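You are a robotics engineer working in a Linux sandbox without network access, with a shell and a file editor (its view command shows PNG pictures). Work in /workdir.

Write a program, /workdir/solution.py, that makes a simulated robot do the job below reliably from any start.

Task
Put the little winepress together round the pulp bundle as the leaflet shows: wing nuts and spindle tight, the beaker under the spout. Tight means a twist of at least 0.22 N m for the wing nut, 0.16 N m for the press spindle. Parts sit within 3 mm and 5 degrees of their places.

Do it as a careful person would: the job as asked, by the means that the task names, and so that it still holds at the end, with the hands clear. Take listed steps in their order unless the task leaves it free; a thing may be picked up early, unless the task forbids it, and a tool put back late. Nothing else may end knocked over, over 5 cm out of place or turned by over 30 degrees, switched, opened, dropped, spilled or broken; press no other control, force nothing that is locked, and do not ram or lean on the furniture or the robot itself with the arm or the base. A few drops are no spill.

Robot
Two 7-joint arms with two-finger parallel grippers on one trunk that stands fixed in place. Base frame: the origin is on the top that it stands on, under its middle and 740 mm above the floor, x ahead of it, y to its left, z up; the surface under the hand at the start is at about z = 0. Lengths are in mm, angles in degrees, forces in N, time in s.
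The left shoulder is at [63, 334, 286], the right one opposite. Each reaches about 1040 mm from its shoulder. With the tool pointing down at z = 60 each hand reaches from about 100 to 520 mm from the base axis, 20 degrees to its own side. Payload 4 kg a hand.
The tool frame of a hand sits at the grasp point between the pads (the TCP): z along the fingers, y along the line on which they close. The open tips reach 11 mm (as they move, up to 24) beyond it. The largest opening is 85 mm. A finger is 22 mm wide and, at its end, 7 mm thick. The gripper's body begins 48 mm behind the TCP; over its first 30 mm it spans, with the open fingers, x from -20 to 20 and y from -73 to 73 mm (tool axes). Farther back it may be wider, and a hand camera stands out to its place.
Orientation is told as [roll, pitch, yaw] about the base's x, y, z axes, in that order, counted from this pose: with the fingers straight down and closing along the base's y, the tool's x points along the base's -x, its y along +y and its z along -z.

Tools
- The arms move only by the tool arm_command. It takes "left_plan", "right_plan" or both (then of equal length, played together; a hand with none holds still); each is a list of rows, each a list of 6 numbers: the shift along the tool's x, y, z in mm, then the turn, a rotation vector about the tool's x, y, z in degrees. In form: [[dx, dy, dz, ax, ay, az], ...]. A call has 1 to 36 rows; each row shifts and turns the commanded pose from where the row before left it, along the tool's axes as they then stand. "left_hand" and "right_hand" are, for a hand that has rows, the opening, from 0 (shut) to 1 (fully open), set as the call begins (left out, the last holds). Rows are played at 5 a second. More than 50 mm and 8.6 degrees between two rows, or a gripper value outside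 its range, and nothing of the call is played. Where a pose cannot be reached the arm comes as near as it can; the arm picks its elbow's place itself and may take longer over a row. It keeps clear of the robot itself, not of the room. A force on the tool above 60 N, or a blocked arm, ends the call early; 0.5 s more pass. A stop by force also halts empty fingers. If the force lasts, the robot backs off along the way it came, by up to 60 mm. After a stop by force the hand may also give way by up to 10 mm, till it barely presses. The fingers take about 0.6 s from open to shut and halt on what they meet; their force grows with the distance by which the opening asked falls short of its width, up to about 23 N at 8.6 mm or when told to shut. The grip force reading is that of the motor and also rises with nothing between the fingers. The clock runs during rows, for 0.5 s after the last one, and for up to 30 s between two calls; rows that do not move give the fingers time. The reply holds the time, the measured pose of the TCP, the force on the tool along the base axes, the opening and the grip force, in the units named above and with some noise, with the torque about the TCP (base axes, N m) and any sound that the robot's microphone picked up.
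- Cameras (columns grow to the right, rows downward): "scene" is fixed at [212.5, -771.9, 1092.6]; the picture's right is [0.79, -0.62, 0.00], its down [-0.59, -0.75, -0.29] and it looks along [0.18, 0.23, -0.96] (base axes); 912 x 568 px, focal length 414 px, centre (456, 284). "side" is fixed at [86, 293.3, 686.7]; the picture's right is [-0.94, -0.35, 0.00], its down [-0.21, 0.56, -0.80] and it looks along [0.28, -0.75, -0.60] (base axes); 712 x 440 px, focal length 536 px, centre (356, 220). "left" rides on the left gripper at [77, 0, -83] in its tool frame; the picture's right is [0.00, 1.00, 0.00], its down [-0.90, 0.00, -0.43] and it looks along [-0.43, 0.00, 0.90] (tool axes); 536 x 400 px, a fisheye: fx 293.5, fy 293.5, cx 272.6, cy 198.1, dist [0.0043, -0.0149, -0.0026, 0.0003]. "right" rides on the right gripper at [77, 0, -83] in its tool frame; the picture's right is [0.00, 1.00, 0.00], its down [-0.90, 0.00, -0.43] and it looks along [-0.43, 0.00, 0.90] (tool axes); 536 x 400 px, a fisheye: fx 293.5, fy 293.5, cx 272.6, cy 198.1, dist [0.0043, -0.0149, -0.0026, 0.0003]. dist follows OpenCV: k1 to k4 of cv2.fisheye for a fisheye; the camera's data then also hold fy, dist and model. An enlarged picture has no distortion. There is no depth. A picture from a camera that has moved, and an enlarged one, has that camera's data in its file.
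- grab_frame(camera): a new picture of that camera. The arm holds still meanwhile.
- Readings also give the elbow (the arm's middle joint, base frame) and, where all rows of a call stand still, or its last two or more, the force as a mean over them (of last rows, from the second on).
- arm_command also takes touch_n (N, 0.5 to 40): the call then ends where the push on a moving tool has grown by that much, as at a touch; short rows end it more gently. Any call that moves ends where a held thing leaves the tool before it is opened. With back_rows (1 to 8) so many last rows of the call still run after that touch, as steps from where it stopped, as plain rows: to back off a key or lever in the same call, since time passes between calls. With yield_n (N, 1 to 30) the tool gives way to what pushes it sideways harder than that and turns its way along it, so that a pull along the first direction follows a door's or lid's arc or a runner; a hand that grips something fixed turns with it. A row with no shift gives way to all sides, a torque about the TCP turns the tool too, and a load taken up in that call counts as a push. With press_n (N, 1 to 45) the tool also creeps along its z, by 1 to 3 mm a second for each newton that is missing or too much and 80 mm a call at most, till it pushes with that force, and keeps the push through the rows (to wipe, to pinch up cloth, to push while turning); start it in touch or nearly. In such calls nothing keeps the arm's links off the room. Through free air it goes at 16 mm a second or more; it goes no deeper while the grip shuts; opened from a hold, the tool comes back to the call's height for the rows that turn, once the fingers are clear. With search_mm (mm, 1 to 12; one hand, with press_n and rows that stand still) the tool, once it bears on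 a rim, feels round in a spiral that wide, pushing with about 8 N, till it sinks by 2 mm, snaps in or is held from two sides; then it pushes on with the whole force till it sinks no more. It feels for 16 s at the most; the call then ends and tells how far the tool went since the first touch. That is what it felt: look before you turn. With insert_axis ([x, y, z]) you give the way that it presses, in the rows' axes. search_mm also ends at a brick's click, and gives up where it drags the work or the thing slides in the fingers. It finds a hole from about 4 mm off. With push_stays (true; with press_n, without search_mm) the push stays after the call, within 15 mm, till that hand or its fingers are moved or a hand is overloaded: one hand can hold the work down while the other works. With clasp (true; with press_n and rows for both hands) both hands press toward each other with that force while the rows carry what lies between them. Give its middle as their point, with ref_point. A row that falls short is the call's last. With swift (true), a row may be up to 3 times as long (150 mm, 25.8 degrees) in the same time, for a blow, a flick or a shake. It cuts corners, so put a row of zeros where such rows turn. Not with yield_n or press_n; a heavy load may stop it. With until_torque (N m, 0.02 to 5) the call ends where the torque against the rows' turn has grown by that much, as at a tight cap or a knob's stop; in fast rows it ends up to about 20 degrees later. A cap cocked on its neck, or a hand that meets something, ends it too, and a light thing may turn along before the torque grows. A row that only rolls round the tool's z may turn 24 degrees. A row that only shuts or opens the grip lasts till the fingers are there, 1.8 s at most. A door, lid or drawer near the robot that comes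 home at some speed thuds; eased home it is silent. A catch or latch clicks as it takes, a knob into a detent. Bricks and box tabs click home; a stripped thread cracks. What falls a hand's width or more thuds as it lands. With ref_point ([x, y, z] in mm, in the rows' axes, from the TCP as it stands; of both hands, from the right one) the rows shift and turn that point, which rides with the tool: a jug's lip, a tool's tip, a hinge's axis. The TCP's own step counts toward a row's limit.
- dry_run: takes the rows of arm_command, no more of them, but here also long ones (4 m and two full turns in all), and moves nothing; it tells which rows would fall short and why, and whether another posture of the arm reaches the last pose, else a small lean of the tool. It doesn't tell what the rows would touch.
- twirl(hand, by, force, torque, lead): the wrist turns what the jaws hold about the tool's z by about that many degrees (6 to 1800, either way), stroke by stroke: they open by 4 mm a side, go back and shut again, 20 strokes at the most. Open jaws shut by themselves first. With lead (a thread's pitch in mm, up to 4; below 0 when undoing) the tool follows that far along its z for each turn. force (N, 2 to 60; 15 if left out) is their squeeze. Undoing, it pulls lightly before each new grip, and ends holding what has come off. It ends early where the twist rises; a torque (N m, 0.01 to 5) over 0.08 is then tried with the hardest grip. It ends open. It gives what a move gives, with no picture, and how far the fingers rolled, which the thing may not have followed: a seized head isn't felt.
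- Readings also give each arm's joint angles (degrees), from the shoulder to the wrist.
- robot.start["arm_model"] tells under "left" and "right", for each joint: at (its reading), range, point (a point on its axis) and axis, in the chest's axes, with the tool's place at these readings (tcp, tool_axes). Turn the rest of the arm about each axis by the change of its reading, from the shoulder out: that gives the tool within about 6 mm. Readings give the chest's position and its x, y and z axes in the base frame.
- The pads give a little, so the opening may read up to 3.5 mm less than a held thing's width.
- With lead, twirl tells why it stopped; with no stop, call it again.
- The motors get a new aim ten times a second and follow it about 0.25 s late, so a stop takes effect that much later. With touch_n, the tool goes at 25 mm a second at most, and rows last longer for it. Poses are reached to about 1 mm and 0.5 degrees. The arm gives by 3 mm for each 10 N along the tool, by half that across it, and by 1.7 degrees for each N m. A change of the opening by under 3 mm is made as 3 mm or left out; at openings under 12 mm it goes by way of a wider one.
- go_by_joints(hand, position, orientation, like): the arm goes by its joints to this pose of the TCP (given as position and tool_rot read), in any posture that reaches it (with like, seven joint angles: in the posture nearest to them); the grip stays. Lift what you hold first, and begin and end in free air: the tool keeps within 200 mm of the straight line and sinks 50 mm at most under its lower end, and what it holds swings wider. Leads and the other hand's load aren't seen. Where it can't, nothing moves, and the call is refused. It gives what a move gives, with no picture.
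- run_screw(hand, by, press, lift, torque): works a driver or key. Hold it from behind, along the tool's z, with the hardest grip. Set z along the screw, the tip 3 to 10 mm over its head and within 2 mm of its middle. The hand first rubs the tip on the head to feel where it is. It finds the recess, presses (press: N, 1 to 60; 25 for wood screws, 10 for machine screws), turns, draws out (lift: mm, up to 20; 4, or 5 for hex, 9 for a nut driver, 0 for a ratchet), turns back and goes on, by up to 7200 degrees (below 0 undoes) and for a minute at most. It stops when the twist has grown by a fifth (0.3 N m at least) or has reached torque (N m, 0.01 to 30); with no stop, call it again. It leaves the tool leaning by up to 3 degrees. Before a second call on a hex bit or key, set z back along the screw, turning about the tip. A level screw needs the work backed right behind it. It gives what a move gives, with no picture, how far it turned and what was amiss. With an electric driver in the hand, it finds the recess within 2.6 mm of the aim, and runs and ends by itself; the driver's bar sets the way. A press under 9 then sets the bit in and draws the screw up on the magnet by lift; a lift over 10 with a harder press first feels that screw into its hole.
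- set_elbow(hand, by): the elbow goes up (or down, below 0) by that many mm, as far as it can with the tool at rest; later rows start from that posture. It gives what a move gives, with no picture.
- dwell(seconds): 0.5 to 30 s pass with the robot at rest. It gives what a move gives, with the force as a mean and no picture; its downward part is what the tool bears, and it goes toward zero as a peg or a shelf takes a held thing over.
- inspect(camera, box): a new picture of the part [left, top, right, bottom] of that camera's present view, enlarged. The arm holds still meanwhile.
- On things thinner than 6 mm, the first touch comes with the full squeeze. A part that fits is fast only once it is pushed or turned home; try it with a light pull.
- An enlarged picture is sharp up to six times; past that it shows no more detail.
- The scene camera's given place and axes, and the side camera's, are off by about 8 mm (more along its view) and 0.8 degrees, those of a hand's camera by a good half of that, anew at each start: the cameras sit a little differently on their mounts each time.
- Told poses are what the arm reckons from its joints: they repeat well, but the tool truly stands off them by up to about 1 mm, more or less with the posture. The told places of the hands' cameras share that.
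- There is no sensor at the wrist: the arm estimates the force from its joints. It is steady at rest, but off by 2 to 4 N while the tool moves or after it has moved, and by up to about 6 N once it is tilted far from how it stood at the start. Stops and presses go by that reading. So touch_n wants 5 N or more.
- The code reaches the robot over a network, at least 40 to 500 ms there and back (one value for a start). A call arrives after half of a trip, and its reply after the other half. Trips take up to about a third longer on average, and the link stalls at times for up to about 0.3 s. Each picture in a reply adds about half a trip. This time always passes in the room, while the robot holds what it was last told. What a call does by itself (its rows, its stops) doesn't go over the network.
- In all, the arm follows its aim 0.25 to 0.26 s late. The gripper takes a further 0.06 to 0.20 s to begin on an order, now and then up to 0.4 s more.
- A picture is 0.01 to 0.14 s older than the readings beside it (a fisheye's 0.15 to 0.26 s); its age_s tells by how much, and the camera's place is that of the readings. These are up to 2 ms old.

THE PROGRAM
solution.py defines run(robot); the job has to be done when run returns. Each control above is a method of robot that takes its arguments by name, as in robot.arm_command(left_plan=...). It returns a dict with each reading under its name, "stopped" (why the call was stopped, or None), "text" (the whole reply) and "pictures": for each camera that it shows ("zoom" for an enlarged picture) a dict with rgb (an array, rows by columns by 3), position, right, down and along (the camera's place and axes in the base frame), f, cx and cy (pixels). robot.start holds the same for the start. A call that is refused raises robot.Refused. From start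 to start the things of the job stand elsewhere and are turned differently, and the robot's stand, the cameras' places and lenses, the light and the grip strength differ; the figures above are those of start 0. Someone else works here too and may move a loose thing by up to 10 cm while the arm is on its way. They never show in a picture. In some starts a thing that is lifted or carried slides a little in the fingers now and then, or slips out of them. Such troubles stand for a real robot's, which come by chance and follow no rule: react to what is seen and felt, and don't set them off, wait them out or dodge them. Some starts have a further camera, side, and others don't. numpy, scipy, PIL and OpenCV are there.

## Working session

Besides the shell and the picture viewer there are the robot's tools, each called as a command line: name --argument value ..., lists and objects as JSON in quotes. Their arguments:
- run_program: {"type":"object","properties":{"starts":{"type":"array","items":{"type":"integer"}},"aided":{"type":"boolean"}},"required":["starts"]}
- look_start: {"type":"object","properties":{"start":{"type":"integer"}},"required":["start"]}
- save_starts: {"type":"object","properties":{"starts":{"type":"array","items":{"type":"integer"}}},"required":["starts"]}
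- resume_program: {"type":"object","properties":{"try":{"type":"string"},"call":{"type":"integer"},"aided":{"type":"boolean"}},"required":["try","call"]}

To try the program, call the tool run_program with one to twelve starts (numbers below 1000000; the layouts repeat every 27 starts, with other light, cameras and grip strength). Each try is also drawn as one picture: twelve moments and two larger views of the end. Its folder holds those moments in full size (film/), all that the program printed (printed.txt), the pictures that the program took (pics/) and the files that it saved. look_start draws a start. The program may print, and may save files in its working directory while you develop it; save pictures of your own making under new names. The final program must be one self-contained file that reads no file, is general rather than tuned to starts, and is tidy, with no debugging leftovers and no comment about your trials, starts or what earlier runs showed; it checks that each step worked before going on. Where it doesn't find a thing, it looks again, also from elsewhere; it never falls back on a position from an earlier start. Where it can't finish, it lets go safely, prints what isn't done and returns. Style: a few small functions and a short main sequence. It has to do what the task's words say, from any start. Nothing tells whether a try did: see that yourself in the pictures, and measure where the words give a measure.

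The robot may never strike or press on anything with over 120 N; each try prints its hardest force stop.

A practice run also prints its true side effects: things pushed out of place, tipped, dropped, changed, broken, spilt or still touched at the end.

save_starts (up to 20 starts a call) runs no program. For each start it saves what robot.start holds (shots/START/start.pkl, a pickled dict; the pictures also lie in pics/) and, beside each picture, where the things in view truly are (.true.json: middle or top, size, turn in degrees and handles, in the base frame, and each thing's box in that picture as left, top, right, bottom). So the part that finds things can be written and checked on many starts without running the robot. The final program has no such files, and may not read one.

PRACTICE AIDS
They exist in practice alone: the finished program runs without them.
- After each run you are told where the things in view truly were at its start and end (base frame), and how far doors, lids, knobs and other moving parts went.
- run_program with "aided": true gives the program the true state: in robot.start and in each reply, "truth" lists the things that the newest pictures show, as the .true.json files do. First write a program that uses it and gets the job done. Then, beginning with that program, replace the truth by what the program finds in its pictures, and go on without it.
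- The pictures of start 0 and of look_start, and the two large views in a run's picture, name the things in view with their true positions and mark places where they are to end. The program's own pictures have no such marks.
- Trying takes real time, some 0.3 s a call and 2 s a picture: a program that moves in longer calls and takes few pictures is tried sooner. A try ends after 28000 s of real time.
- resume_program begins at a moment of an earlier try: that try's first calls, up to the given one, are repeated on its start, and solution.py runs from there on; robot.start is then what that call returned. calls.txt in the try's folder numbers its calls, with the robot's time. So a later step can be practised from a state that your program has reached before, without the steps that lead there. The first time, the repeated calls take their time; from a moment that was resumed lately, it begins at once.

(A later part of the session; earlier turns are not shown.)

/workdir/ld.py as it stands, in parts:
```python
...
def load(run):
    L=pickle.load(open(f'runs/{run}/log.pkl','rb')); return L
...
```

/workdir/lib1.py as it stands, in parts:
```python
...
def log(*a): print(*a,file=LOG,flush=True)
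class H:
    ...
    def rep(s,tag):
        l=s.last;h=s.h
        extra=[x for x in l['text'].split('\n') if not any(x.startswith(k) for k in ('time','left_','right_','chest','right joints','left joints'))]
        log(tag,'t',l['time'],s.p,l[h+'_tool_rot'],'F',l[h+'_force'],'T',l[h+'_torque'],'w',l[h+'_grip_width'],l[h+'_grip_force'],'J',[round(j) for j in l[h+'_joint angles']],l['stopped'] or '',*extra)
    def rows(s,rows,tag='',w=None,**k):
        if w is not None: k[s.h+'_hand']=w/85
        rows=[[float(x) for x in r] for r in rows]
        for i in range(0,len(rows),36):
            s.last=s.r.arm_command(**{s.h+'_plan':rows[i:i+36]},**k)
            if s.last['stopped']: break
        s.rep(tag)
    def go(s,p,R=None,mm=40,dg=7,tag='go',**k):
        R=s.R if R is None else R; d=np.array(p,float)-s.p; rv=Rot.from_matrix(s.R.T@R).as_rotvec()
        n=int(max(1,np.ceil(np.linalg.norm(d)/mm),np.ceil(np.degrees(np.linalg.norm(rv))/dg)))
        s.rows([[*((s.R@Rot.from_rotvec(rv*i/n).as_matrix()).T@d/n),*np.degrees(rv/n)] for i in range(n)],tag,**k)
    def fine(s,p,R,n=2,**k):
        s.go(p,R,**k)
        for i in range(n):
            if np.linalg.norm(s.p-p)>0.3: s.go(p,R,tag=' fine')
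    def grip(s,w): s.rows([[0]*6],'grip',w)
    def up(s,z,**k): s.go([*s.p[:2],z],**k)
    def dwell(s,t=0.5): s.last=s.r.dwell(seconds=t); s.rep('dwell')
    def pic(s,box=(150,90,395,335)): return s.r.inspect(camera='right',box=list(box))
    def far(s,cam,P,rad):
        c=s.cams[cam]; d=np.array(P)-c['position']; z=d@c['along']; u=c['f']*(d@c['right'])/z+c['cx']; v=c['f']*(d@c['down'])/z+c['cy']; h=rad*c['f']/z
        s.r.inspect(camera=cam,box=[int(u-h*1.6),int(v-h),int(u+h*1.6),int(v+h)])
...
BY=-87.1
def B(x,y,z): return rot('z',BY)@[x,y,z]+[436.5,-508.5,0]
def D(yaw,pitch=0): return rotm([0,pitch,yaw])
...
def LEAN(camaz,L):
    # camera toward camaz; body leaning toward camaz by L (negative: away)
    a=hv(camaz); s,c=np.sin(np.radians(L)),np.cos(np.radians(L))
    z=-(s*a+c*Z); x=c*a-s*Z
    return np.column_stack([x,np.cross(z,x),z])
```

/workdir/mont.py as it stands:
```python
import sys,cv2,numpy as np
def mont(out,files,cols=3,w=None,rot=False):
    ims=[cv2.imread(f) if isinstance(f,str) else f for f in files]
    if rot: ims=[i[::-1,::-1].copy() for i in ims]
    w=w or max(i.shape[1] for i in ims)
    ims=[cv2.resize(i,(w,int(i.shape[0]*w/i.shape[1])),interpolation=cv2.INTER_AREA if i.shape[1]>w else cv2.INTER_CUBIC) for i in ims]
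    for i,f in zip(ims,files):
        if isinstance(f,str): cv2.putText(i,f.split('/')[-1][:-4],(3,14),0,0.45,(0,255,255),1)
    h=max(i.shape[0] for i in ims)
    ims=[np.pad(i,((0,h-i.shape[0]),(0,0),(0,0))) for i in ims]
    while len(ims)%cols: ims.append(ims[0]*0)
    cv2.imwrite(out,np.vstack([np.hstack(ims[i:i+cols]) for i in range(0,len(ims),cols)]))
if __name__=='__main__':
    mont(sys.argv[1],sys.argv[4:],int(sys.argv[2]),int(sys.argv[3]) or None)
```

```bash
cd /workdir && cut -c1-430 runs/009_start0/log.txt; python3 mont.py my/m1.png 4 400 $(ls runs/009_start0/pics/*zoom.png | tail -7)
```

```text
go t 158.7 [ 400.3 -621.4  299.6] [-0.1, 30.1, 170.2] F [-2.0, 0.3, -0.4] T [-0.21, -0.05, -0.1] w 60.4 0.1 J [-51, 6, 4, 110, -31, 46, 64] 
go t 160.3 [ 442.3 -632.6  290.1] [0.0, 0.0, 169.7] F [-0.2, 2.3, -0.5] T [-0.45, 0.12, 0.01] w 60.4 0.0 J [-31, 25, 12, 77, -5, 78, 33] 
go t 161.4 [ 442.4 -633.1  248.8] [-0.1, 0.0, 170.2] F [0.6, -0.3, -0.4] T [-0.12, 0.05, 0.04] w 60.4 0.1 J [-31, 27, 12, 82, -6, 71, 34] 
 fine t 162.3 [ 443.2 -633.7  250.3] [0.0, 0.1, 170.2] F [-0.4, -0.4, -0.8] T [-0.08, -0.03, 0.04] w 60.4 0.1 J [-31, 27, 12, 82, -6, 72, 34] 
 fine t 163.2 [ 442.6 -633.   250.5] [0.0, 0.1, 169.7] F [0.1, -2.0, 1.4] T [0.24, 0.02, 0.04] w 60.4 0.0 J [-31, 27, 12, 82, -6, 71, 33] 
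go t 164.4 [ 442.8 -633.2  223.9] [-0.1, -0.1, 170.2] F [-1.5, 0.1, 1.0] T [0.1, -0.1, 0.07] w 60.4 0.1 J [-31, 28, 12, 85, -6, 67, 34] 
grip t 166.3 [ 443.  -634.3  224. ] [0.0, -0.1, 170.2] F [-1.9, -0.1, 0.0] T [0.06, -0.26, 0.05] w 45.9 23.0 J [-31, 28, 12, 85, -6, 68, 34] 
turn t 173.1 [ 440.6 -634.6  223.3] [0.0, 0.5, 26.6] F [1.1, 2.0, 0.7] T [-0.41, 0.33, 0.09] w 45.9 22.6 J [-10, 33, 46, 86, -24, 72, -94] stopped in row 13 (right hand): the torque grew by the amount asked; the commanded pose is now the measured one stopped in row 13 (right hand): the torque grew by the amount asked; the commanded pose is now the measured one
dwell t 174.2 [ 440.6 -634.6  223.3] [0.0, 0.5, 26.6] F [1.1, 1.8, 0.8] T [-0.38, 0.3, 0.08] w 45.9 22.6 J [-10, 33, 46, 86, -24, 72, -94] 
grip t 175.8 [ 440.6 -634.6  223.3] [0.0, 0.5, 26.6] F [1.3, 1.8, 0.6] T [-0.39, 0.33, 0.12] w 62.4 0.0 J [-10, 33, 46, 86, -24, 72, -94] 
back t 178.9 [ 440.  -635.2  223.8] [0.0, -0.3, -153.1] F [0.8, -0.3, 0.1] T [-0.1, 0.18, -0.08] w 62.4 0.1 J [-77, 56, -86, 83, 56, 91, 21] 
grip t 181.0 [ 440.7 -634.5  223.6] [0.0, -0.3, -153.6] F [-0.2, -0.4, -1.4] T [-0.1, 0.09, 0.01] w 45.9 22.9 J [-76, 56, -86, 83, 56, 90, 21] 
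turn t 183.2 [ 440.6 -633.6  223.4] [0.1, -0.6, 162.4] F [-0.1, 0.1, 0.1] T [-0.34, 0.07, 0.09] w 45.9 22.9 J [-75, 49, -74, 83, 47, 84, -17] stopped in row 5 (right hand): the torque grew by the amount asked; the commanded pose is now the measured one stopped in row 5 (right hand): the torque grew by the amount asked; the commanded pose is now the measured one
dwell t 184.3 [ 440.6 -633.6  223.4] [0.1, -0.6, 162.4] F [-0.4, 0.2, 0.1] T [-0.37, 0.05, 0.1] w 45.9 22.9 J [-75, 49, -74, 83, 47, 84, -17] 
grip t 185.8 [ 440.6 -633.6  223.4] [0.1, -0.6, 162.4] F [-0.4, 0.3, -0.2] T [-0.38, 0.05, 0.1] w 62.4 0.2 J [-75, 49, -74, 83, 47, 84, -17] 
back t 189.5 [ 440.5 -633.5  223.3] [-0.2, 0.6, -17.6] F [0.1, -1.1, 1.3] T [0.04, 0.23, 0.01] w 62.4 0.0 J [-74, 70, -106, 83, 71, 108, 148] 
grip t 191.3 [ 440.5 -633.6  223.5] [-0.3, 0.5, -17.6] F [-0.1, -1.1, 0.7] T [0.05, 0.18, -0.02] w 45.9 22.9 J [-74, 70, -106, 83, 71, 108, 148] 
turn t 193.8 [ 441.2 -633.   223.1] [-0.4, 0.3, -74.4] F [-0.2, -0.6, 0.0] T [0.11, 0.12, 0.07] w 45.9 23.5 J [-76, 63, -96, 83, 64, 99, 95] stopped in row 6 (right hand): the torque grew by the amount asked; the commanded pose is now the measured one stopped in row 6 (right hand): the torque grew by the amount asked; the commanded pose is now the measured one
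dwell t 195.0 [ 441.2 -633.   223.1] [-0.4, 0.3, -74.3] F [-0.2, -0.9, 0.1] T [0.09, 0.16, 0.06] w 45.9 23.0 J [-76, 63, -96, 83, 64, 99, 95] 
grip t 196.6 [ 441.2 -633.   223.1] [-0.4, 0.3, -74.3] F [0.0, -0.9, -0.1] T [0.09, 0.16, 0.09] w 62.4 0.1 J [-76, 63, -96, 83, 64, 99, 95] 
back t 199.2 [ 441.2 -631.2  222.1] [0.3, 0.3, 14.0] F [0.9, -1.3, 0.1] T [0.24, 0.14, 0.02] w 62.4 0.0 J [-71, 77, -116, 84, 79, 117, 175]  right hand out of reach, approached as far as the arm can: row 5 (row 5: joint 6, 7 at its end (1 is at the shoulder); short by 1.0 mm and 22.0 degrees)
grip t 200.7 [ 441.7 -633.9  222.4] [-0.2, 0.3, 13.8] F [5.1, -5.9, 0.1] T [-0.21, 0.29, 0.05] w 18.8 22.9 J [-71, 77, -116, 84, 79, 117, 176] 
twirl t 264.6 [ 441.4 -633.3  216. ] [0.3, -0.1, 64.6] F [-0.2, 0.0, 0.5] T [-0.26, 0.01, 0.13] w 29.7 0.0 J [-28, 29, 16, 86, -8, 66, -70]  fingers rolled: 1030.0 strokes: 6
```

View /workdir/my/m1.png

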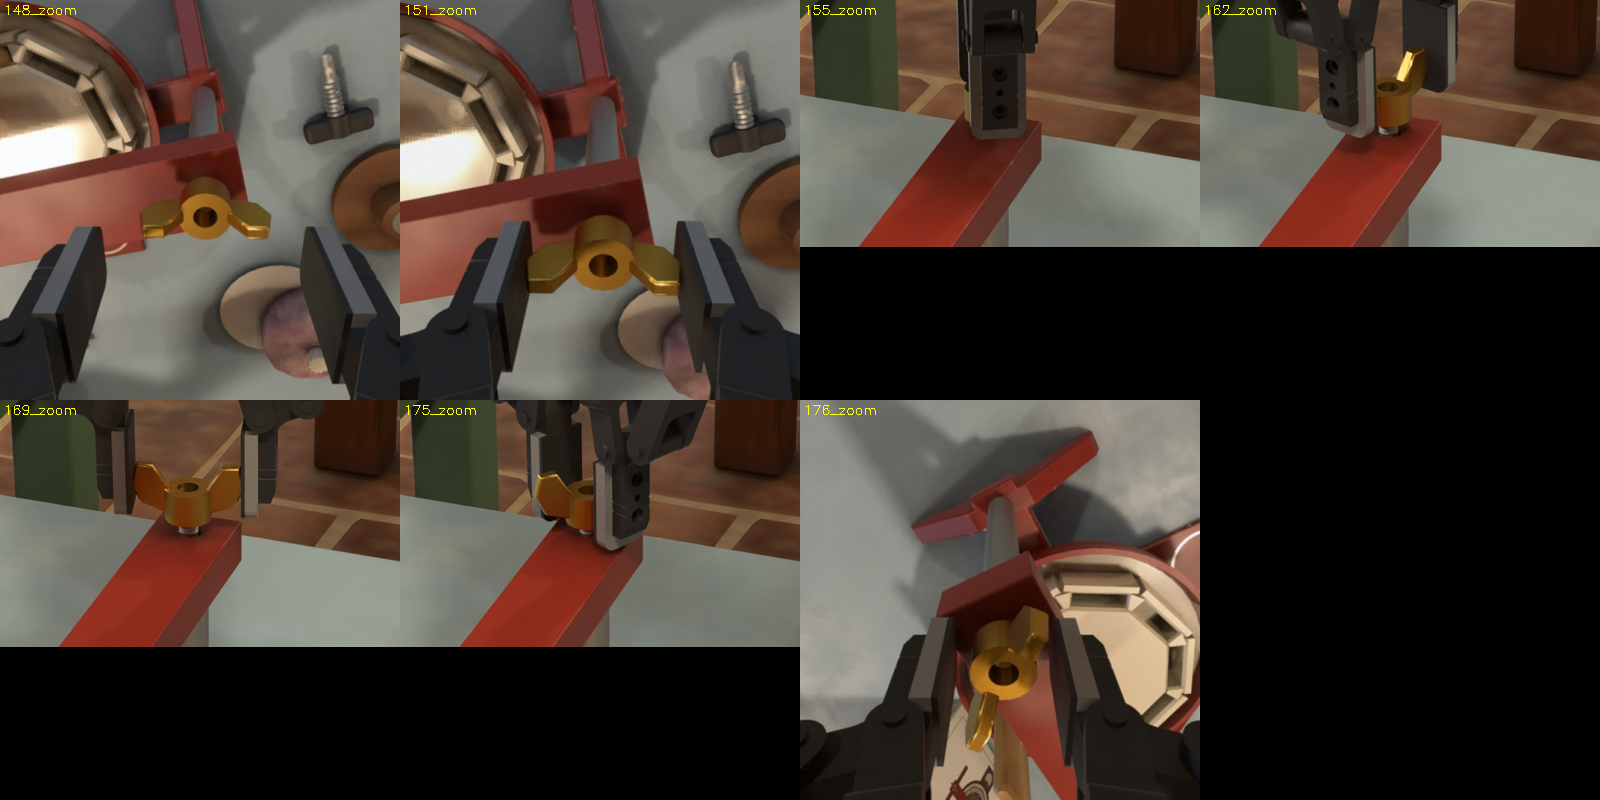

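```bash
cd /workdir && cat > t1.py <<'EOF'
def run(robot):
    h=H(robot)
    S=B(125,0,202)
    h.go([400,-620,300],LEAN(-10,-30)); h.go([*S[:2],290],D(170),w=62)
    h.fine([*S[:2],224],D(170)); h.grip(0)
    for by in (180,360,360,360,360):
        h.last=robot.twirl(hand='right',by=by,force=20,torque=0.3,lead=2); h.rep('twirl'); h.far('side',S,40); h.pic()
        h.grip(0)
    log(h.last['text'])
EOF
cat lib1.py t1.py > solution.py
```

```text
(no output)
```

resume_program --try "008_start0" --call 114

```text
start 0: the program ran to its end; ended at 315 s after 26 calls; force stops 0; side effects: jp nut0 is still touched; picture: runs/010_start0/film.png
truly, at the start (base frame, mm): winepress base middle [409.0, -510.0, 101.0], turned -87.0 degrees; oak stave middle [201.0, -160.0, 52.0], turned -98.0 degrees; oak stave middle [194.0, -212.0, 52.0], turned -98.0 degrees; oak stave middle [188.0, -263.0, 52.0], turned -98.0 degrees; oak stave middle [249.0, -167.0, 52.0], turned -98.0 degrees; oak stave middle [242.0, -218.0, 52.0], turned -98.0 degrees; oak stave middle [235.0, -270.0, 52.0], turned -98.0 degrees; oak stave middle [297.0, -173.0, 52.0], turned -98.0 degrees; oak stave middle [290.0, -225.0, 52.0], turned -98.0 degrees; oak stave middle [283.0, -276.0, 52.0], turned -98.0 degrees; tied pulp bundle middle [165.0, -692.0, 33.0], turned 40.0 degrees; steel hoop middle [440.0, -134.0, 10.0], turned -72.0 degrees; wooden follower middle [246.0, -850.0, 22.0], turned -82.0 degrees; crossbeam middle [555.0, -824.0, 9.0], turned -169.0 degrees; juice beaker middle [159.0, -390.0, 19.0], turned -33.0 degrees; wing nut middle [245.0, -508.0, 10.0], turned -59.0 degrees
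truly, at the end (base frame, mm): winepress base middle [409.0, -510.0, 101.0], turned -87.0 degrees; oak stave middle [201.0, -160.0, 52.0], turned -98.0 degrees; oak stave middle [194.0, -212.0, 52.0], turned -98.0 degrees; oak stave middle [187.0, -263.0, 52.0], turned -98.0 degrees; oak stave middle [249.0, -167.0, 52.0], turned -98.0 degrees; oak stave middle [242.0, -218.0, 52.0], turned -98.0 degrees; oak stave middle [235.0, -270.0, 52.0], turned -98.0 degrees; oak stave middle [296.0, -173.0, 52.0], turned -98.0 degrees; oak stave middle [495.0, -506.0, 105.0], turned -87.0 degrees; oak stave middle [283.0, -276.0, 52.0], turned -98.0 degrees; tied pulp bundle middle [172.0, -697.0, 33.0], turned 49.0 degrees; steel hoop middle [440.0, -134.0, 10.0], turned -72.0 degrees; wooden follower middle [308.0, -781.0, 22.0], turned -87.0 degrees; crossbeam middle [436.0, -509.0, 181.0], turned -88.0 degrees; juice beaker middle [159.0, -390.0, 19.0], turned -33.0 degrees; wing nut middle [442.0, -634.0, 203.0], turned -100.0 degrees
```

```bash
cd /workdir && cut -c1-430 runs/010_start0/log.txt; python3 mont.py my/m1.png 4 400 $(ls runs/010_start0/pics/*zoom.png | tail -10 | awk 'NR%2==1') $(ls runs/010_start0/pics/*zoom.png | tail -10 | awk 'NR%2==0'|tail -3)
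```

```text
go t 158.7 [ 400.3 -621.4  299.6] [-0.1, 30.1, 170.2] F [-2.0, 0.3, -0.4] T [-0.21, -0.05, -0.1] w 60.4 0.1 J [-51, 6, 4, 110, -31, 46, 64] 
go t 160.3 [ 442.3 -632.6  290.1] [0.0, 0.0, 169.7] F [-0.2, 2.3, -0.5] T [-0.45, 0.12, 0.01] w 60.4 0.0 J [-31, 25, 12, 77, -5, 78, 33] 
go t 161.4 [ 442.4 -633.3  223.4] [-0.1, 0.0, 170.2] F [0.8, -0.7, -0.7] T [-0.01, 0.07, 0.05] w 60.4 0.1 J [-31, 28, 12, 85, -6, 67, 34] 
 fine t 162.3 [ 443.2 -633.8  223.8] [-0.1, 0.1, 170.2] F [0.2, 0.8, -1.5] T [-0.17, 0.05, 0.04] w 60.4 0.1 J [-31, 28, 12, 85, -6, 67, 34] 
 fine t 163.2 [ 442.9 -633.6  223.9] [-0.1, 0.1, 169.7] F [-0.8, 0.1, -0.1] T [0.01, -0.08, 0.02] w 60.4 0.0 J [-31, 28, 12, 85, -6, 67, 34] 
grip t 165.0 [ 443.  -634.   224.2] [0.4, 0.1, 169.6] F [0.6, -2.7, -1.4] T [-0.06, -0.06, 0.02] w 45.5 22.2 J [-31, 28, 12, 85, -6, 67, 33] 
twirl t 174.5 [ 440.  -633.5  223.8] [-0.1, 0.1, -10.1] F [2.4, -1.1, 0.0] T [0.02, 0.33, 0.2] w 67.7 0.2 J [-7, 35, 53, 86, -28, 73, -127]  fingers rolled: 180.0 strokes: 2
grip t 177.1 [ 440.  -633.5  223.9] [-0.1, 0.1, -10.1] F [3.0, -1.2, 0.1] T [0.01, 0.41, 0.2] w 45.5 22.7 J [-7, 35, 53, 86, -28, 73, -127] 
twirl t 209.1 [ 440.6 -633.8  222.5] [0.6, 0.4, -10.4] F [0.9, -2.0, 0.6] T [0.21, 0.2, -0.04] w 67.7 0.1 J [-9, 35, 51, 86, -28, 73, -128]  fingers rolled: 360.0 strokes: 3
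grip t 211.3 [ 440.6 -633.8  222.7] [0.6, 0.4, -10.4] F [0.7, -1.8, 0.7] T [0.2, 0.19, -0.04] w 45.5 22.7 J [-9, 35, 51, 86, -28, 73, -128] 
twirl t 243.4 [ 441.6 -634.1  221.9] [0.8, -0.1, -10.1] F [0.2, -1.4, 1.5] T [0.18, -0.03, -0.07] w 67.7 0.0 J [-9, 34, 50, 86, -27, 73, -128]  fingers rolled: 360.0 strokes: 3
grip t 245.8 [ 441.6 -634.1  222.1] [0.8, -0.1, -10.1] F [0.3, -1.6, 1.4] T [0.2, -0.04, -0.06] w 45.5 22.7 J [-9, 34, 50, 86, -27, 73, -128] 
twirl t 277.8 [ 441.8 -634.3  220.4] [0.9, 0.5, -10.2] F [0.8, 0.6, 0.1] T [0.02, 0.12, 0.08] w 67.7 0.1 J [-10, 35, 49, 86, -27, 73, -128]  fingers rolled: 360.0 strokes: 3
grip t 280.2 [ 441.8 -634.3  220.5] [0.8, 0.5, -10.2] F [1.3, 0.5, 0.3] T [0.03, 0.2, 0.1] w 45.5 22.7 J [-10, 35, 49, 86, -27, 73, -128] 
twirl t 312.3 [ 441.5 -634.2  219.4] [1.0, 0.7, -10.6] F [0.8, -0.9, -0.1] T [0.05, 0.38, -0.12] w 67.7 0.1 J [-10, 35, 49, 85, -27, 73, -129]  fingers rolled: 360.0 strokes: 3
grip t 314.5 [ 441.5 -634.3  219.6] [1.0, 0.7, -10.6] F [0.5, -1.0, -0.6] T [0.09, 0.35, -0.15] w 45.5 22.5 J [-10, 35, 49, 85, -27, 73, -129] 
time: 314.5
left_position: [399.6, 200.5, 429.6]
left_tool_rot: [-0.1, -0.1, 19.9]
left_force: [-0.7, 0.0, 1.6]
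left_mean force: [-0.64, -0.06, 1.56]
left_torque: [0.17, -0.15, 0.17]
left_grip_width: 85.1
left_grip_force: 0.0
left_joint angles: [8.7, 7.5, -14.3, 76.2, 1.8, 96.4, 137.5]
left_elbow: [112.8, 328.0, 703.0]
right_position: [441.5, -634.3, 219.6]
right_tool_rot: [1.0, 0.7, -10.6]
right_force: [0.5, -1.0, -0.6]
right_mean force: [0.65, -1.03, -0.35]
right_torque: [0.09, 0.35, -0.15]
right_grip_width: 45.5
right_grip_force: 22.5
right_joint angles: [-10.0, 34.7, 48.8, 85.4, -26.9, 73.2, -128.6]
right_elbow: [298.9, -379.9, 628.8]
right joints allow a turn about the tool's z of: [70.0, -360.0]
chest position: [0.0, 0.1, 285.7]
chest axes: [[1.0, 0.0, 0.0], [0.0, 1.0, 0.0], [0.0, 0.0, 1.0]]
```

View /workdir/my/m1.png

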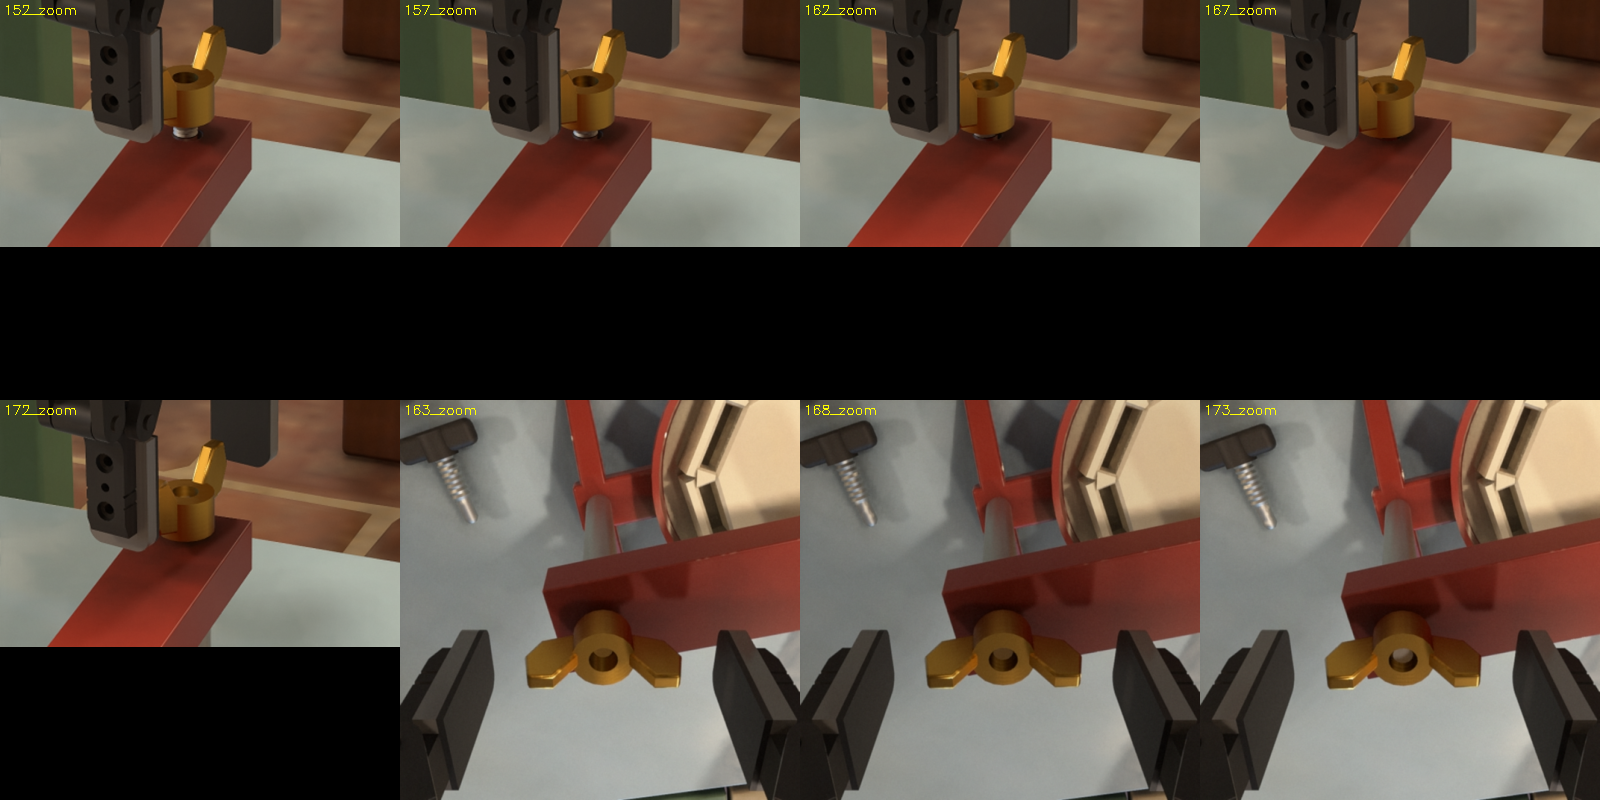

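```bash
cd /workdir && tail -1 runs/010_start0/calls.txt; cat > t1.py <<'EOF'
def run(robot):
    h=H(robot)
    S=B(125,0,202)
    for by in (720,180):
        h.last=robot.twirl(hand='right',by=by,force=20,torque=0.3,lead=1.25); h.rep('twirl'); h.far('side',S,40); h.pic()
        h.grip(0)
    h.dwell()
    for i in range(6):
        h.rows([[0,0,0,0,0,1.5]],'t'); 
    h.grip(62)
EOF
cat lib1.py t1.py > solution.py
```

```text
140 314.5 s arm_command
```

resume_program --try "010_start0" --call 140

```text
start 0: the program ran to its end; ended at 396 s after 16 calls; force stops 0; side effects: none; picture: runs/011_start0/film.png
truly, at the start (base frame, mm): winepress base middle [409.0, -510.0, 101.0], turned -87.0 degrees; oak stave middle [201.0, -160.0, 52.0], turned -98.0 degrees; oak stave middle [194.0, -212.0, 52.0], turned -98.0 degrees; oak stave middle [188.0, -263.0, 52.0], turned -98.0 degrees; oak stave middle [249.0, -167.0, 52.0], turned -98.0 degrees; oak stave middle [242.0, -218.0, 52.0], turned -98.0 degrees; oak stave middle [235.0, -270.0, 52.0], turned -98.0 degrees; oak stave middle [297.0, -173.0, 52.0], turned -98.0 degrees; oak stave middle [290.0, -225.0, 52.0], turned -98.0 degrees; oak stave middle [283.0, -276.0, 52.0], turned -98.0 degrees; tied pulp bundle middle [165.0, -692.0, 33.0], turned 40.0 degrees; steel hoop middle [440.0, -134.0, 10.0], turned -72.0 degrees; wooden follower middle [246.0, -850.0, 22.0], turned -82.0 degrees; crossbeam middle [555.0, -824.0, 9.0], turned -169.0 degrees; juice beaker middle [159.0, -390.0, 19.0], turned -33.0 degrees; wing nut middle [245.0, -508.0, 10.0], turned -59.0 degrees
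truly, at the end (base frame, mm): winepress base middle [409.0, -510.0, 101.0], turned -87.0 degrees; oak stave middle [201.0, -160.0, 52.0], turned -98.0 degrees; oak stave middle [194.0, -212.0, 52.0], turned -98.0 degrees; oak stave middle [187.0, -263.0, 52.0], turned -98.0 degrees; oak stave middle [249.0, -167.0, 52.0], turned -98.0 degrees; oak stave middle [242.0, -218.0, 52.0], turned -98.0 degrees; oak stave middle [235.0, -270.0, 52.0], turned -98.0 degrees; oak stave middle [296.0, -173.0, 52.0], turned -98.0 degrees; oak stave middle [495.0, -506.0, 105.0], turned -87.0 degrees; oak stave middle [283.0, -276.0, 52.0], turned -98.0 degrees; tied pulp bundle middle [172.0, -697.0, 33.0], turned 49.0 degrees; steel hoop middle [440.0, -134.0, 10.0], turned -72.0 degrees; wooden follower middle [308.0, -781.0, 22.0], turned -87.0 degrees; crossbeam middle [436.0, -509.0, 181.0], turned -88.0 degrees; juice beaker middle [159.0, -390.0, 19.0], turned -33.0 degrees; wing nut middle [442.0, -634.0, 201.0], turned 42.0 degrees
```

```bash
cd /workdir; cut -c1-430 runs/011_start0/log.txt
```

```text
twirl t 373.5 [ 442.2 -633.9  214.4] [0.6, -0.3, 27.9] F [0.7, 1.4, -1.5] T [-0.42, 0.3, 0.09] w 18.2 23.0 J [-15, 32, 39, 86, -21, 69, -95] the grip shut on nothing fingers rolled: 551.0 strokes: 4 stopped: the grip shut on nothing
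grip t 375.1 [ 442.2 -633.9  214.4] [0.7, -0.3, 27.9] F [0.5, 2.1, -1.5] T [-0.36, 0.22, 0.08] w 18.2 22.7 J [-15, 32, 39, 86, -21, 69, -95] 
twirl t 386.1 [ 441.7 -634.   214.4] [0.2, -0.4, 16.6] F [-0.3, -1.6, -0.1] T [0.25, -0.03, 0.1] w 28.4 0.0 J [-13, 32, 42, 87, -23, 69, -105] the twist at the wrist rose to the torque asked for fingers rolled: 2.0 strokes: 2 stopped: the twist at the wrist rose to the torque asked for
grip t 387.9 [ 441.7 -634.   214.4] [0.2, -0.4, 16.7] F [-0.5, -1.8, -0.1] T [0.32, -0.05, 0.11] w 18.2 23.0 J [-13, 32, 42, 87, -23, 69, -105] 
dwell t 389.0 [ 441.8 -634.   214.4] [0.1, -0.4, 16.8] F [-0.2, -2.0, 0.0] T [0.31, -0.1, 0.15] w 18.2 23.0 J [-13, 32, 42, 87, -23, 69, -105] 
t t 389.9 [ 441.7 -634.   214.4] [0.1, -0.4, 15.9] F [-1.4, -2.1, -0.1] T [0.33, -0.11, 0.38] w 18.5 22.4 J [-13, 32, 42, 87, -23, 69, -105] 
t t 390.8 [ 441.7 -634.2  214.4] [0.1, -0.4, 14.4] F [1.2, -2.3, -0.8] T [0.27, 0.27, 0.45] w 18.5 23.0 J [-13, 32, 42, 87, -23, 69, -107] 
t t 391.7 [ 441.6 -634.3  214.4] [0.1, -0.4, 13.2] F [-0.6, -1.0, 1.5] T [0.11, 0.07, 0.59] w 18.8 22.4 J [-13, 33, 43, 87, -23, 69, -108] 
t t 392.6 [ 441.6 -634.3  214.4] [0.2, -0.4, 12.1] F [-1.9, -1.7, 1.5] T [0.27, -0.18, 0.56] w 19.1 22.7 J [-12, 33, 43, 87, -24, 69, -109] 
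t t 393.6 [ 441.6 -634.3  214.4] [0.2, -0.4, 10.5] F [-0.6, -0.8, 0.6] T [-0.19, 0.25, 0.71] w 19.1 22.9 J [-12, 33, 43, 87, -24, 69, -110] 
t t 394.5 [ 441.6 -634.3  214.4] [0.2, -0.3, 9.2] F [-0.6, -1.4, 1.5] T [-0.02, 0.21, 0.76] w 19.5 23.0 J [-12, 33, 44, 87, -24, 70, -111] 
grip t 395.9 [ 441.5 -634.5  214.5] [0.2, -0.3, 7.8] F [-0.4, -0.3, 0.6] T [0.07, 0.0, 0.07] w 62.0 0.2 J [-12, 33, 44, 87, -24, 70, -112] 
```

```bash
cd /workdir && cat > t1.py <<'EOF'
def T(robot,h,name):
    r=robot.grab_frame(camera='scene')
    for t in (r['truth'] if isinstance(r['truth'],list) else r['truth']['things']):
        if name in str(t.get('name')): log(t); return np.array(t['middle'],float)
def run(robot):
    l=H(robot,'left'); l.go([400,200,430],D(20))
    h=H(robot)
    h.go([300,-600,300],D(30))
    log(str(robot.start['truth'])[:600])
    for k in range(3):
        h.go([300,-500,300],D(30))
        b=T(robot,h,'bundle')
        h.go([*b[:2],120],D(30),w=45); h.pic(); h.go([*b[:2],b[2]+27.5+8],D(30)); h.grip(0); h.pic(); h.far('side',b,60); h.up(110,mm=5); h.pic(); h.far('side',b+[0,0,30],60)
        if h.last['right_grip_width']>5: break
    h.up(290); h.go(B(0,0,290),D(90)); h.go(B(0,0,160),D(90)); h.pic()
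    h.go(B(0,0,130),mm=3,touch_n=6,tag='touch'); h.dwell(); h.grip(45); h.up(290); h.far('side',B(0,0,120),90)
    for k in range(3):
        h.go([400,-400,300],D(30))
        b=T(robot,h,'follower')
        h.go([*b[:2],260],D(30),w=60); h.go([*b[:2],100]);  h.go([*b[:2],48],D(30)); h.grip(0); h.up(120); h.pic()
        if h.last['right_grip_width']>5: break
    h.go([250,-780,300]); h.go(B(0,0,300),D(90)); h.go(B(0,0,220),D(90))
    h.go(B(0,0,150),mm=4,touch_n=8,tag='touch'); h.dwell(); h.grip(55); h.up(290); h.far('side',B(0,0,120),90)
    h.go([480,-750,280],D(10.6)); h.go([556.2,-823.3,70],D(10.6)); h.fine([556.2,-823.3,25.5],D(10.6)); h.grip(0); h.up(90)
    h.go([480,-750,290]); R=D(BY+180); h.go(B(0,0,290),R); h.fine(B(0,0,236),R)
    h.go(B(0,0,190),mm=3,touch_n=10,tag='touch'); h.dwell(); h.grip(55); h.up(300); h.far('side',B(0,0,150),110)
EOF
cat lib1.py t1.py > solution.py; python3 -c "
import json;d=json.load(open('shots/0/pics/000_scene.true.json'));print(str(d)[:700])"
```

```text
{'time_s': 0.0, 'things': [{'name': 'winepress base', 'centre': [409.0, -510.0, 101.0], 'size': [278.0, 242.0, 202.0], 'yaw': -87.0, 'tilt': 0, 'foot_top_z': [0.0, 202.0], 'box': [409, 227, 512, 331]}, {'name': 'oak stave', 'centre': [201.0, -160.0, 52.0], 'size': [34.0, 9.0, 94.0], 'yaw': -98.0, 'tilt': 0, 'foot_top_z': [5.0, 99.0], 'box': [303, 211, 321, 233]}, {'name': 'oak stave', 'centre': [194.0, -212.0, 52.0], 'size': [34.0, 9.0, 94.0], 'yaw': -98.0, 'tilt': 0, 'foot_top_z': [5.0, 99.0], 'box': [312, 227, 329, 249]}, {'name': 'oak stave', 'centre': [188.0, -263.0, 52.0], 'size': [34.0, 9.0, 94.0], 'yaw': -98.0, 'tilt': 0, 'foot_top_z': [5.0, 99.0], 'box': [320, 243, 337, 265]}, {'name
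```

```bash
cd /workdir && sed -i "s/t\['middle'\]/t['centre']/" t1.py && python3 - <<'EOF'
s=open('/workdir/t1.py').read()
s=s.replace("""    r=robot.grab_frame(camera='scene')
    for t in (r['truth'] if isinstance(r['truth'],list) else r['truth']['things']):
        if name in str(t.get('name')): log(t); return np.array(t['centre'],float)""","""    r=robot.grab_frame(camera='scene')['truth']
    if isinstance(r,dict): r=r.get('things') or r.get('scene')
    if isinstance(r,dict): r=r['things']
    for t in r:
        if name in str(t.get('name')): log(t); return np.array(t['centre'],float)""")
open('/workdir/t1.py','w').write(s)
EOF
cat lib1.py t1.py > solution.py
```

```text
(no output)
```

run_program --starts '[0]' --aided true

```text
start 0: the program ran to its end; ended at 85 s after 55 calls; force stops 0; side effects: none; picture: runs/012_start0/film.png
truly, at the start (base frame, mm): winepress base middle [409.0, -510.0, 101.0], turned -87.0 degrees; oak stave middle [201.0, -160.0, 52.0], turned -98.0 degrees; oak stave middle [194.0, -212.0, 52.0], turned -98.0 degrees; oak stave middle [188.0, -263.0, 52.0], turned -98.0 degrees; oak stave middle [249.0, -167.0, 52.0], turned -98.0 degrees; oak stave middle [242.0, -218.0, 52.0], turned -98.0 degrees; oak stave middle [235.0, -270.0, 52.0], turned -98.0 degrees; oak stave middle [297.0, -173.0, 52.0], turned -98.0 degrees; oak stave middle [290.0, -225.0, 52.0], turned -98.0 degrees; oak stave middle [283.0, -276.0, 52.0], turned -98.0 degrees; tied pulp bundle middle [165.0, -692.0, 33.0], turned 40.0 degrees; steel hoop middle [440.0, -134.0, 10.0], turned -72.0 degrees; wooden follower middle [246.0, -850.0, 22.0], turned -82.0 degrees; crossbeam middle [555.0, -824.0, 9.0], turned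 -169.0 degrees; juice beaker middle [159.0, -390.0, 19.0], turned -33.0 degrees; wing nut middle [245.0, -508.0, 10.0], turned -59.0 degrees
truly, at the end (base frame, mm): winepress base middle [409.0, -510.0, 101.0], turned -87.0 degrees; oak stave middle [201.0, -160.0, 52.0], turned -98.0 degrees; oak stave middle [194.0, -212.0, 52.0], turned -98.0 degrees; oak stave middle [188.0, -263.0, 52.0], turned -98.0 degrees; oak stave middle [249.0, -167.0, 52.0], turned -98.0 degrees; oak stave middle [242.0, -218.0, 52.0], turned -98.0 degrees; oak stave middle [235.0, -270.0, 52.0], turned -98.0 degrees; oak stave middle [297.0, -173.0, 52.0], turned -98.0 degrees; oak stave middle [290.0, -225.0, 52.0], turned -98.0 degrees; oak stave middle [283.0, -276.0, 52.0], turned -98.0 degrees; tied pulp bundle middle [439.0, -508.0, 106.0], turned 103.0 degrees; steel hoop middle [440.0, -134.0, 10.0], turned -72.0 degrees; wooden follower middle [436.0, -509.0, 136.0], turned -22.0 degrees; crossbeam middle [436.0, -509.0, 181.0], turned -87.0 degrees; juice beaker middle [159.0, -390.0, 19.0], turned -33.0 degrees; wing nut middle [245.0, -508.0, 10.0], turned -59.0 degrees
```

```bash
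cd /workdir; cut -c1-260 runs/012_start0/log.txt | grep -v '^go' ; python3 mont.py my/m1.png 4 400 $(ls runs/012_start0/pics/*zoom.png | tail -16)
```

```text
[{'name': 'winepress base', 'centre': [409.0, -510.0, 101.0], 'size': [278.0, 242.0, 202.0], 'yaw': -87.0, 'tilt': 0, 'foot_top_z': [0.0, 202.0]}, {'name': 'oak stave', 'centre': [201.0, -160.0, 52.0], 'size': [34.0, 9.0, 94.0], 'yaw': -98.0, 'tilt': 0, 'foot_
{'name': 'tied pulp bundle', 'centre': [165.0, -692.0, 33.0], 'size': [101.0, 101.0, 55.0], 'yaw': 40.0, 'tilt': 0, 'foot_top_z': [6.0, 61.0]}
grip t 12.1 [ 165.5 -691.9   68.3] [0.0, -0.2, 29.7] F [-0.3, 0.9, -1.0] T [0.03, 0.11, 0.04] w 20.5 23.0 J [-51, 33, 32, 119, -30, 36, -46] 
touch t 26.3 [ 437.4 -508.6  144.2] [-0.1, 0.0, 90.2] F [0.9, -1.0, -1.4] T [0.17, 0.24, 0.04] w 20.1 22.7 J [-12, 26, 19, 107, -11, 49, -53] stopped in row 8 (right hand): the force on the tool changed by as much as was asked; the commanded pose now lies on t
dwell t 27.5 [ 437.4 -508.7  144.4] [-0.1, 0.0, 90.2] F [1.0, -1.0, -1.5] T [0.17, 0.26, 0.04] w 20.1 22.5 J [-12, 26, 19, 107, -11, 49, -53] 
grip t 28.6 [ 437.5 -508.7  144.6] [-0.1, 0.1, 90.2] F [1.0, -0.6, 0.6] T [0.09, 0.24, 0.05] w 45.2 0.2 J [-12, 26, 19, 107, -11, 49, -53] 
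{'name': 'wooden follower', 'centre': [246.0, -850.0, 22.0], 'size': [106.0, 106.0, 44.0], 'yaw': -82.0, 'tilt': 0, 'foot_top_z': [0.0, 45.0]}
grip t 41.0 [ 245.7 -849.2   47.8] [0.1, 0.0, 29.9] F [1.0, 0.8, -1.3] T [-0.28, 0.16, -0.11] w 39.9 22.6 J [-53, 51, 32, 83, -30, 54, -57] 
touch t 52.8 [ 436.2 -509.3  161.9] [0.2, 0.2, 90.0] F [-1.7, 1.4, 1.3] T [-0.31, -0.12, 0.12] w 39.9 22.6 J [-12, 25, 19, 105, -10, 52, -55] stopped in row 17 (right hand): the force on the tool changed by as much as was asked; the commanded pose now lies on 
dwell t 54.0 [ 436.4 -509.4  161.9] [0.3, 0.1, 90.0] F [-1.9, 1.3, 1.4] T [-0.28, -0.14, 0.12] w 39.9 22.5 J [-12, 25, 19, 105, -10, 52, -55] 
grip t 55.3 [ 436.4 -509.4  161.9] [0.3, 0.2, 90.0] F [-1.3, 1.0, 1.0] T [-0.29, -0.12, 0.12] w 55.1 0.0 J [-12, 25, 19, 105, -10, 52, -55] 
 fine t 64.9 [ 556.4 -822.7   25.7] [-0.2, 0.1, 10.7] F [0.0, -0.6, 0.9] T [0.11, 0.02, -0.09] w 55.1 0.0 J [-36, 72, 33, 37, -32, 77, -114] 
 fine t 65.8 [ 556.4 -823.8   26.1] [0.1, -0.3, 10.2] F [-1.5, 1.7, 0.3] T [-0.27, -0.23, -0.09] w 55.1 0.0 J [-37, 72, 33, 36, -32, 77, -114] 
grip t 67.5 [ 556.4 -823.5   25.8] [0.2, -0.3, 10.3] F [-0.7, 1.7, 0.2] T [-0.27, -0.12, -0.07] w 34.0 22.3 J [-37, 72, 33, 36, -32, 77, -114] 
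 fine t 75.7 [ 437.2 -509.   236.5] [-0.1, 0.0, 92.9] F [-0.5, 0.9, -2.5] T [-0.1, 0.05, -0.05] w 34.0 22.8 J [-10, 19, 21, 98, -7, 64, -54] 
 fine t 76.6 [ 436.2 -508.2  236.1] [-0.1, 0.0, 92.9] F [-0.7, 1.1, -3.4] T [-0.08, 0.01, 0.03] w 34.0 22.8 J [-10, 19, 21, 98, -7, 64, -54] 
touch t 80.6 [ 436.3 -508.   197.7] [0.1, -0.1, 92.8] F [-0.8, 1.2, -0.8] T [-0.46, 0.11, 0.05] w 34.0 22.6 J [-11, 22, 20, 102, -9, 58, -53] stopped in row 16 (right hand): the force on the tool changed by as much as was asked; the commanded pose now lies on 
dwell t 81.8 [ 436.3 -508.   197.7] [0.1, -0.1, 92.8] F [-0.7, 1.1, -1.6] T [-0.42, 0.11, 0.09] w 34.0 22.8 J [-11, 22, 20, 102, -9, 58, -53] 
grip t 82.9 [ 436.4 -508.   197.9] [0.0, -0.1, 92.8] F [-0.2, 0.7, 0.6] T [-0.36, 0.14, 0.16] w 54.8 0.1 J [-11, 22, 20, 102, -9, 58, -53] 
```

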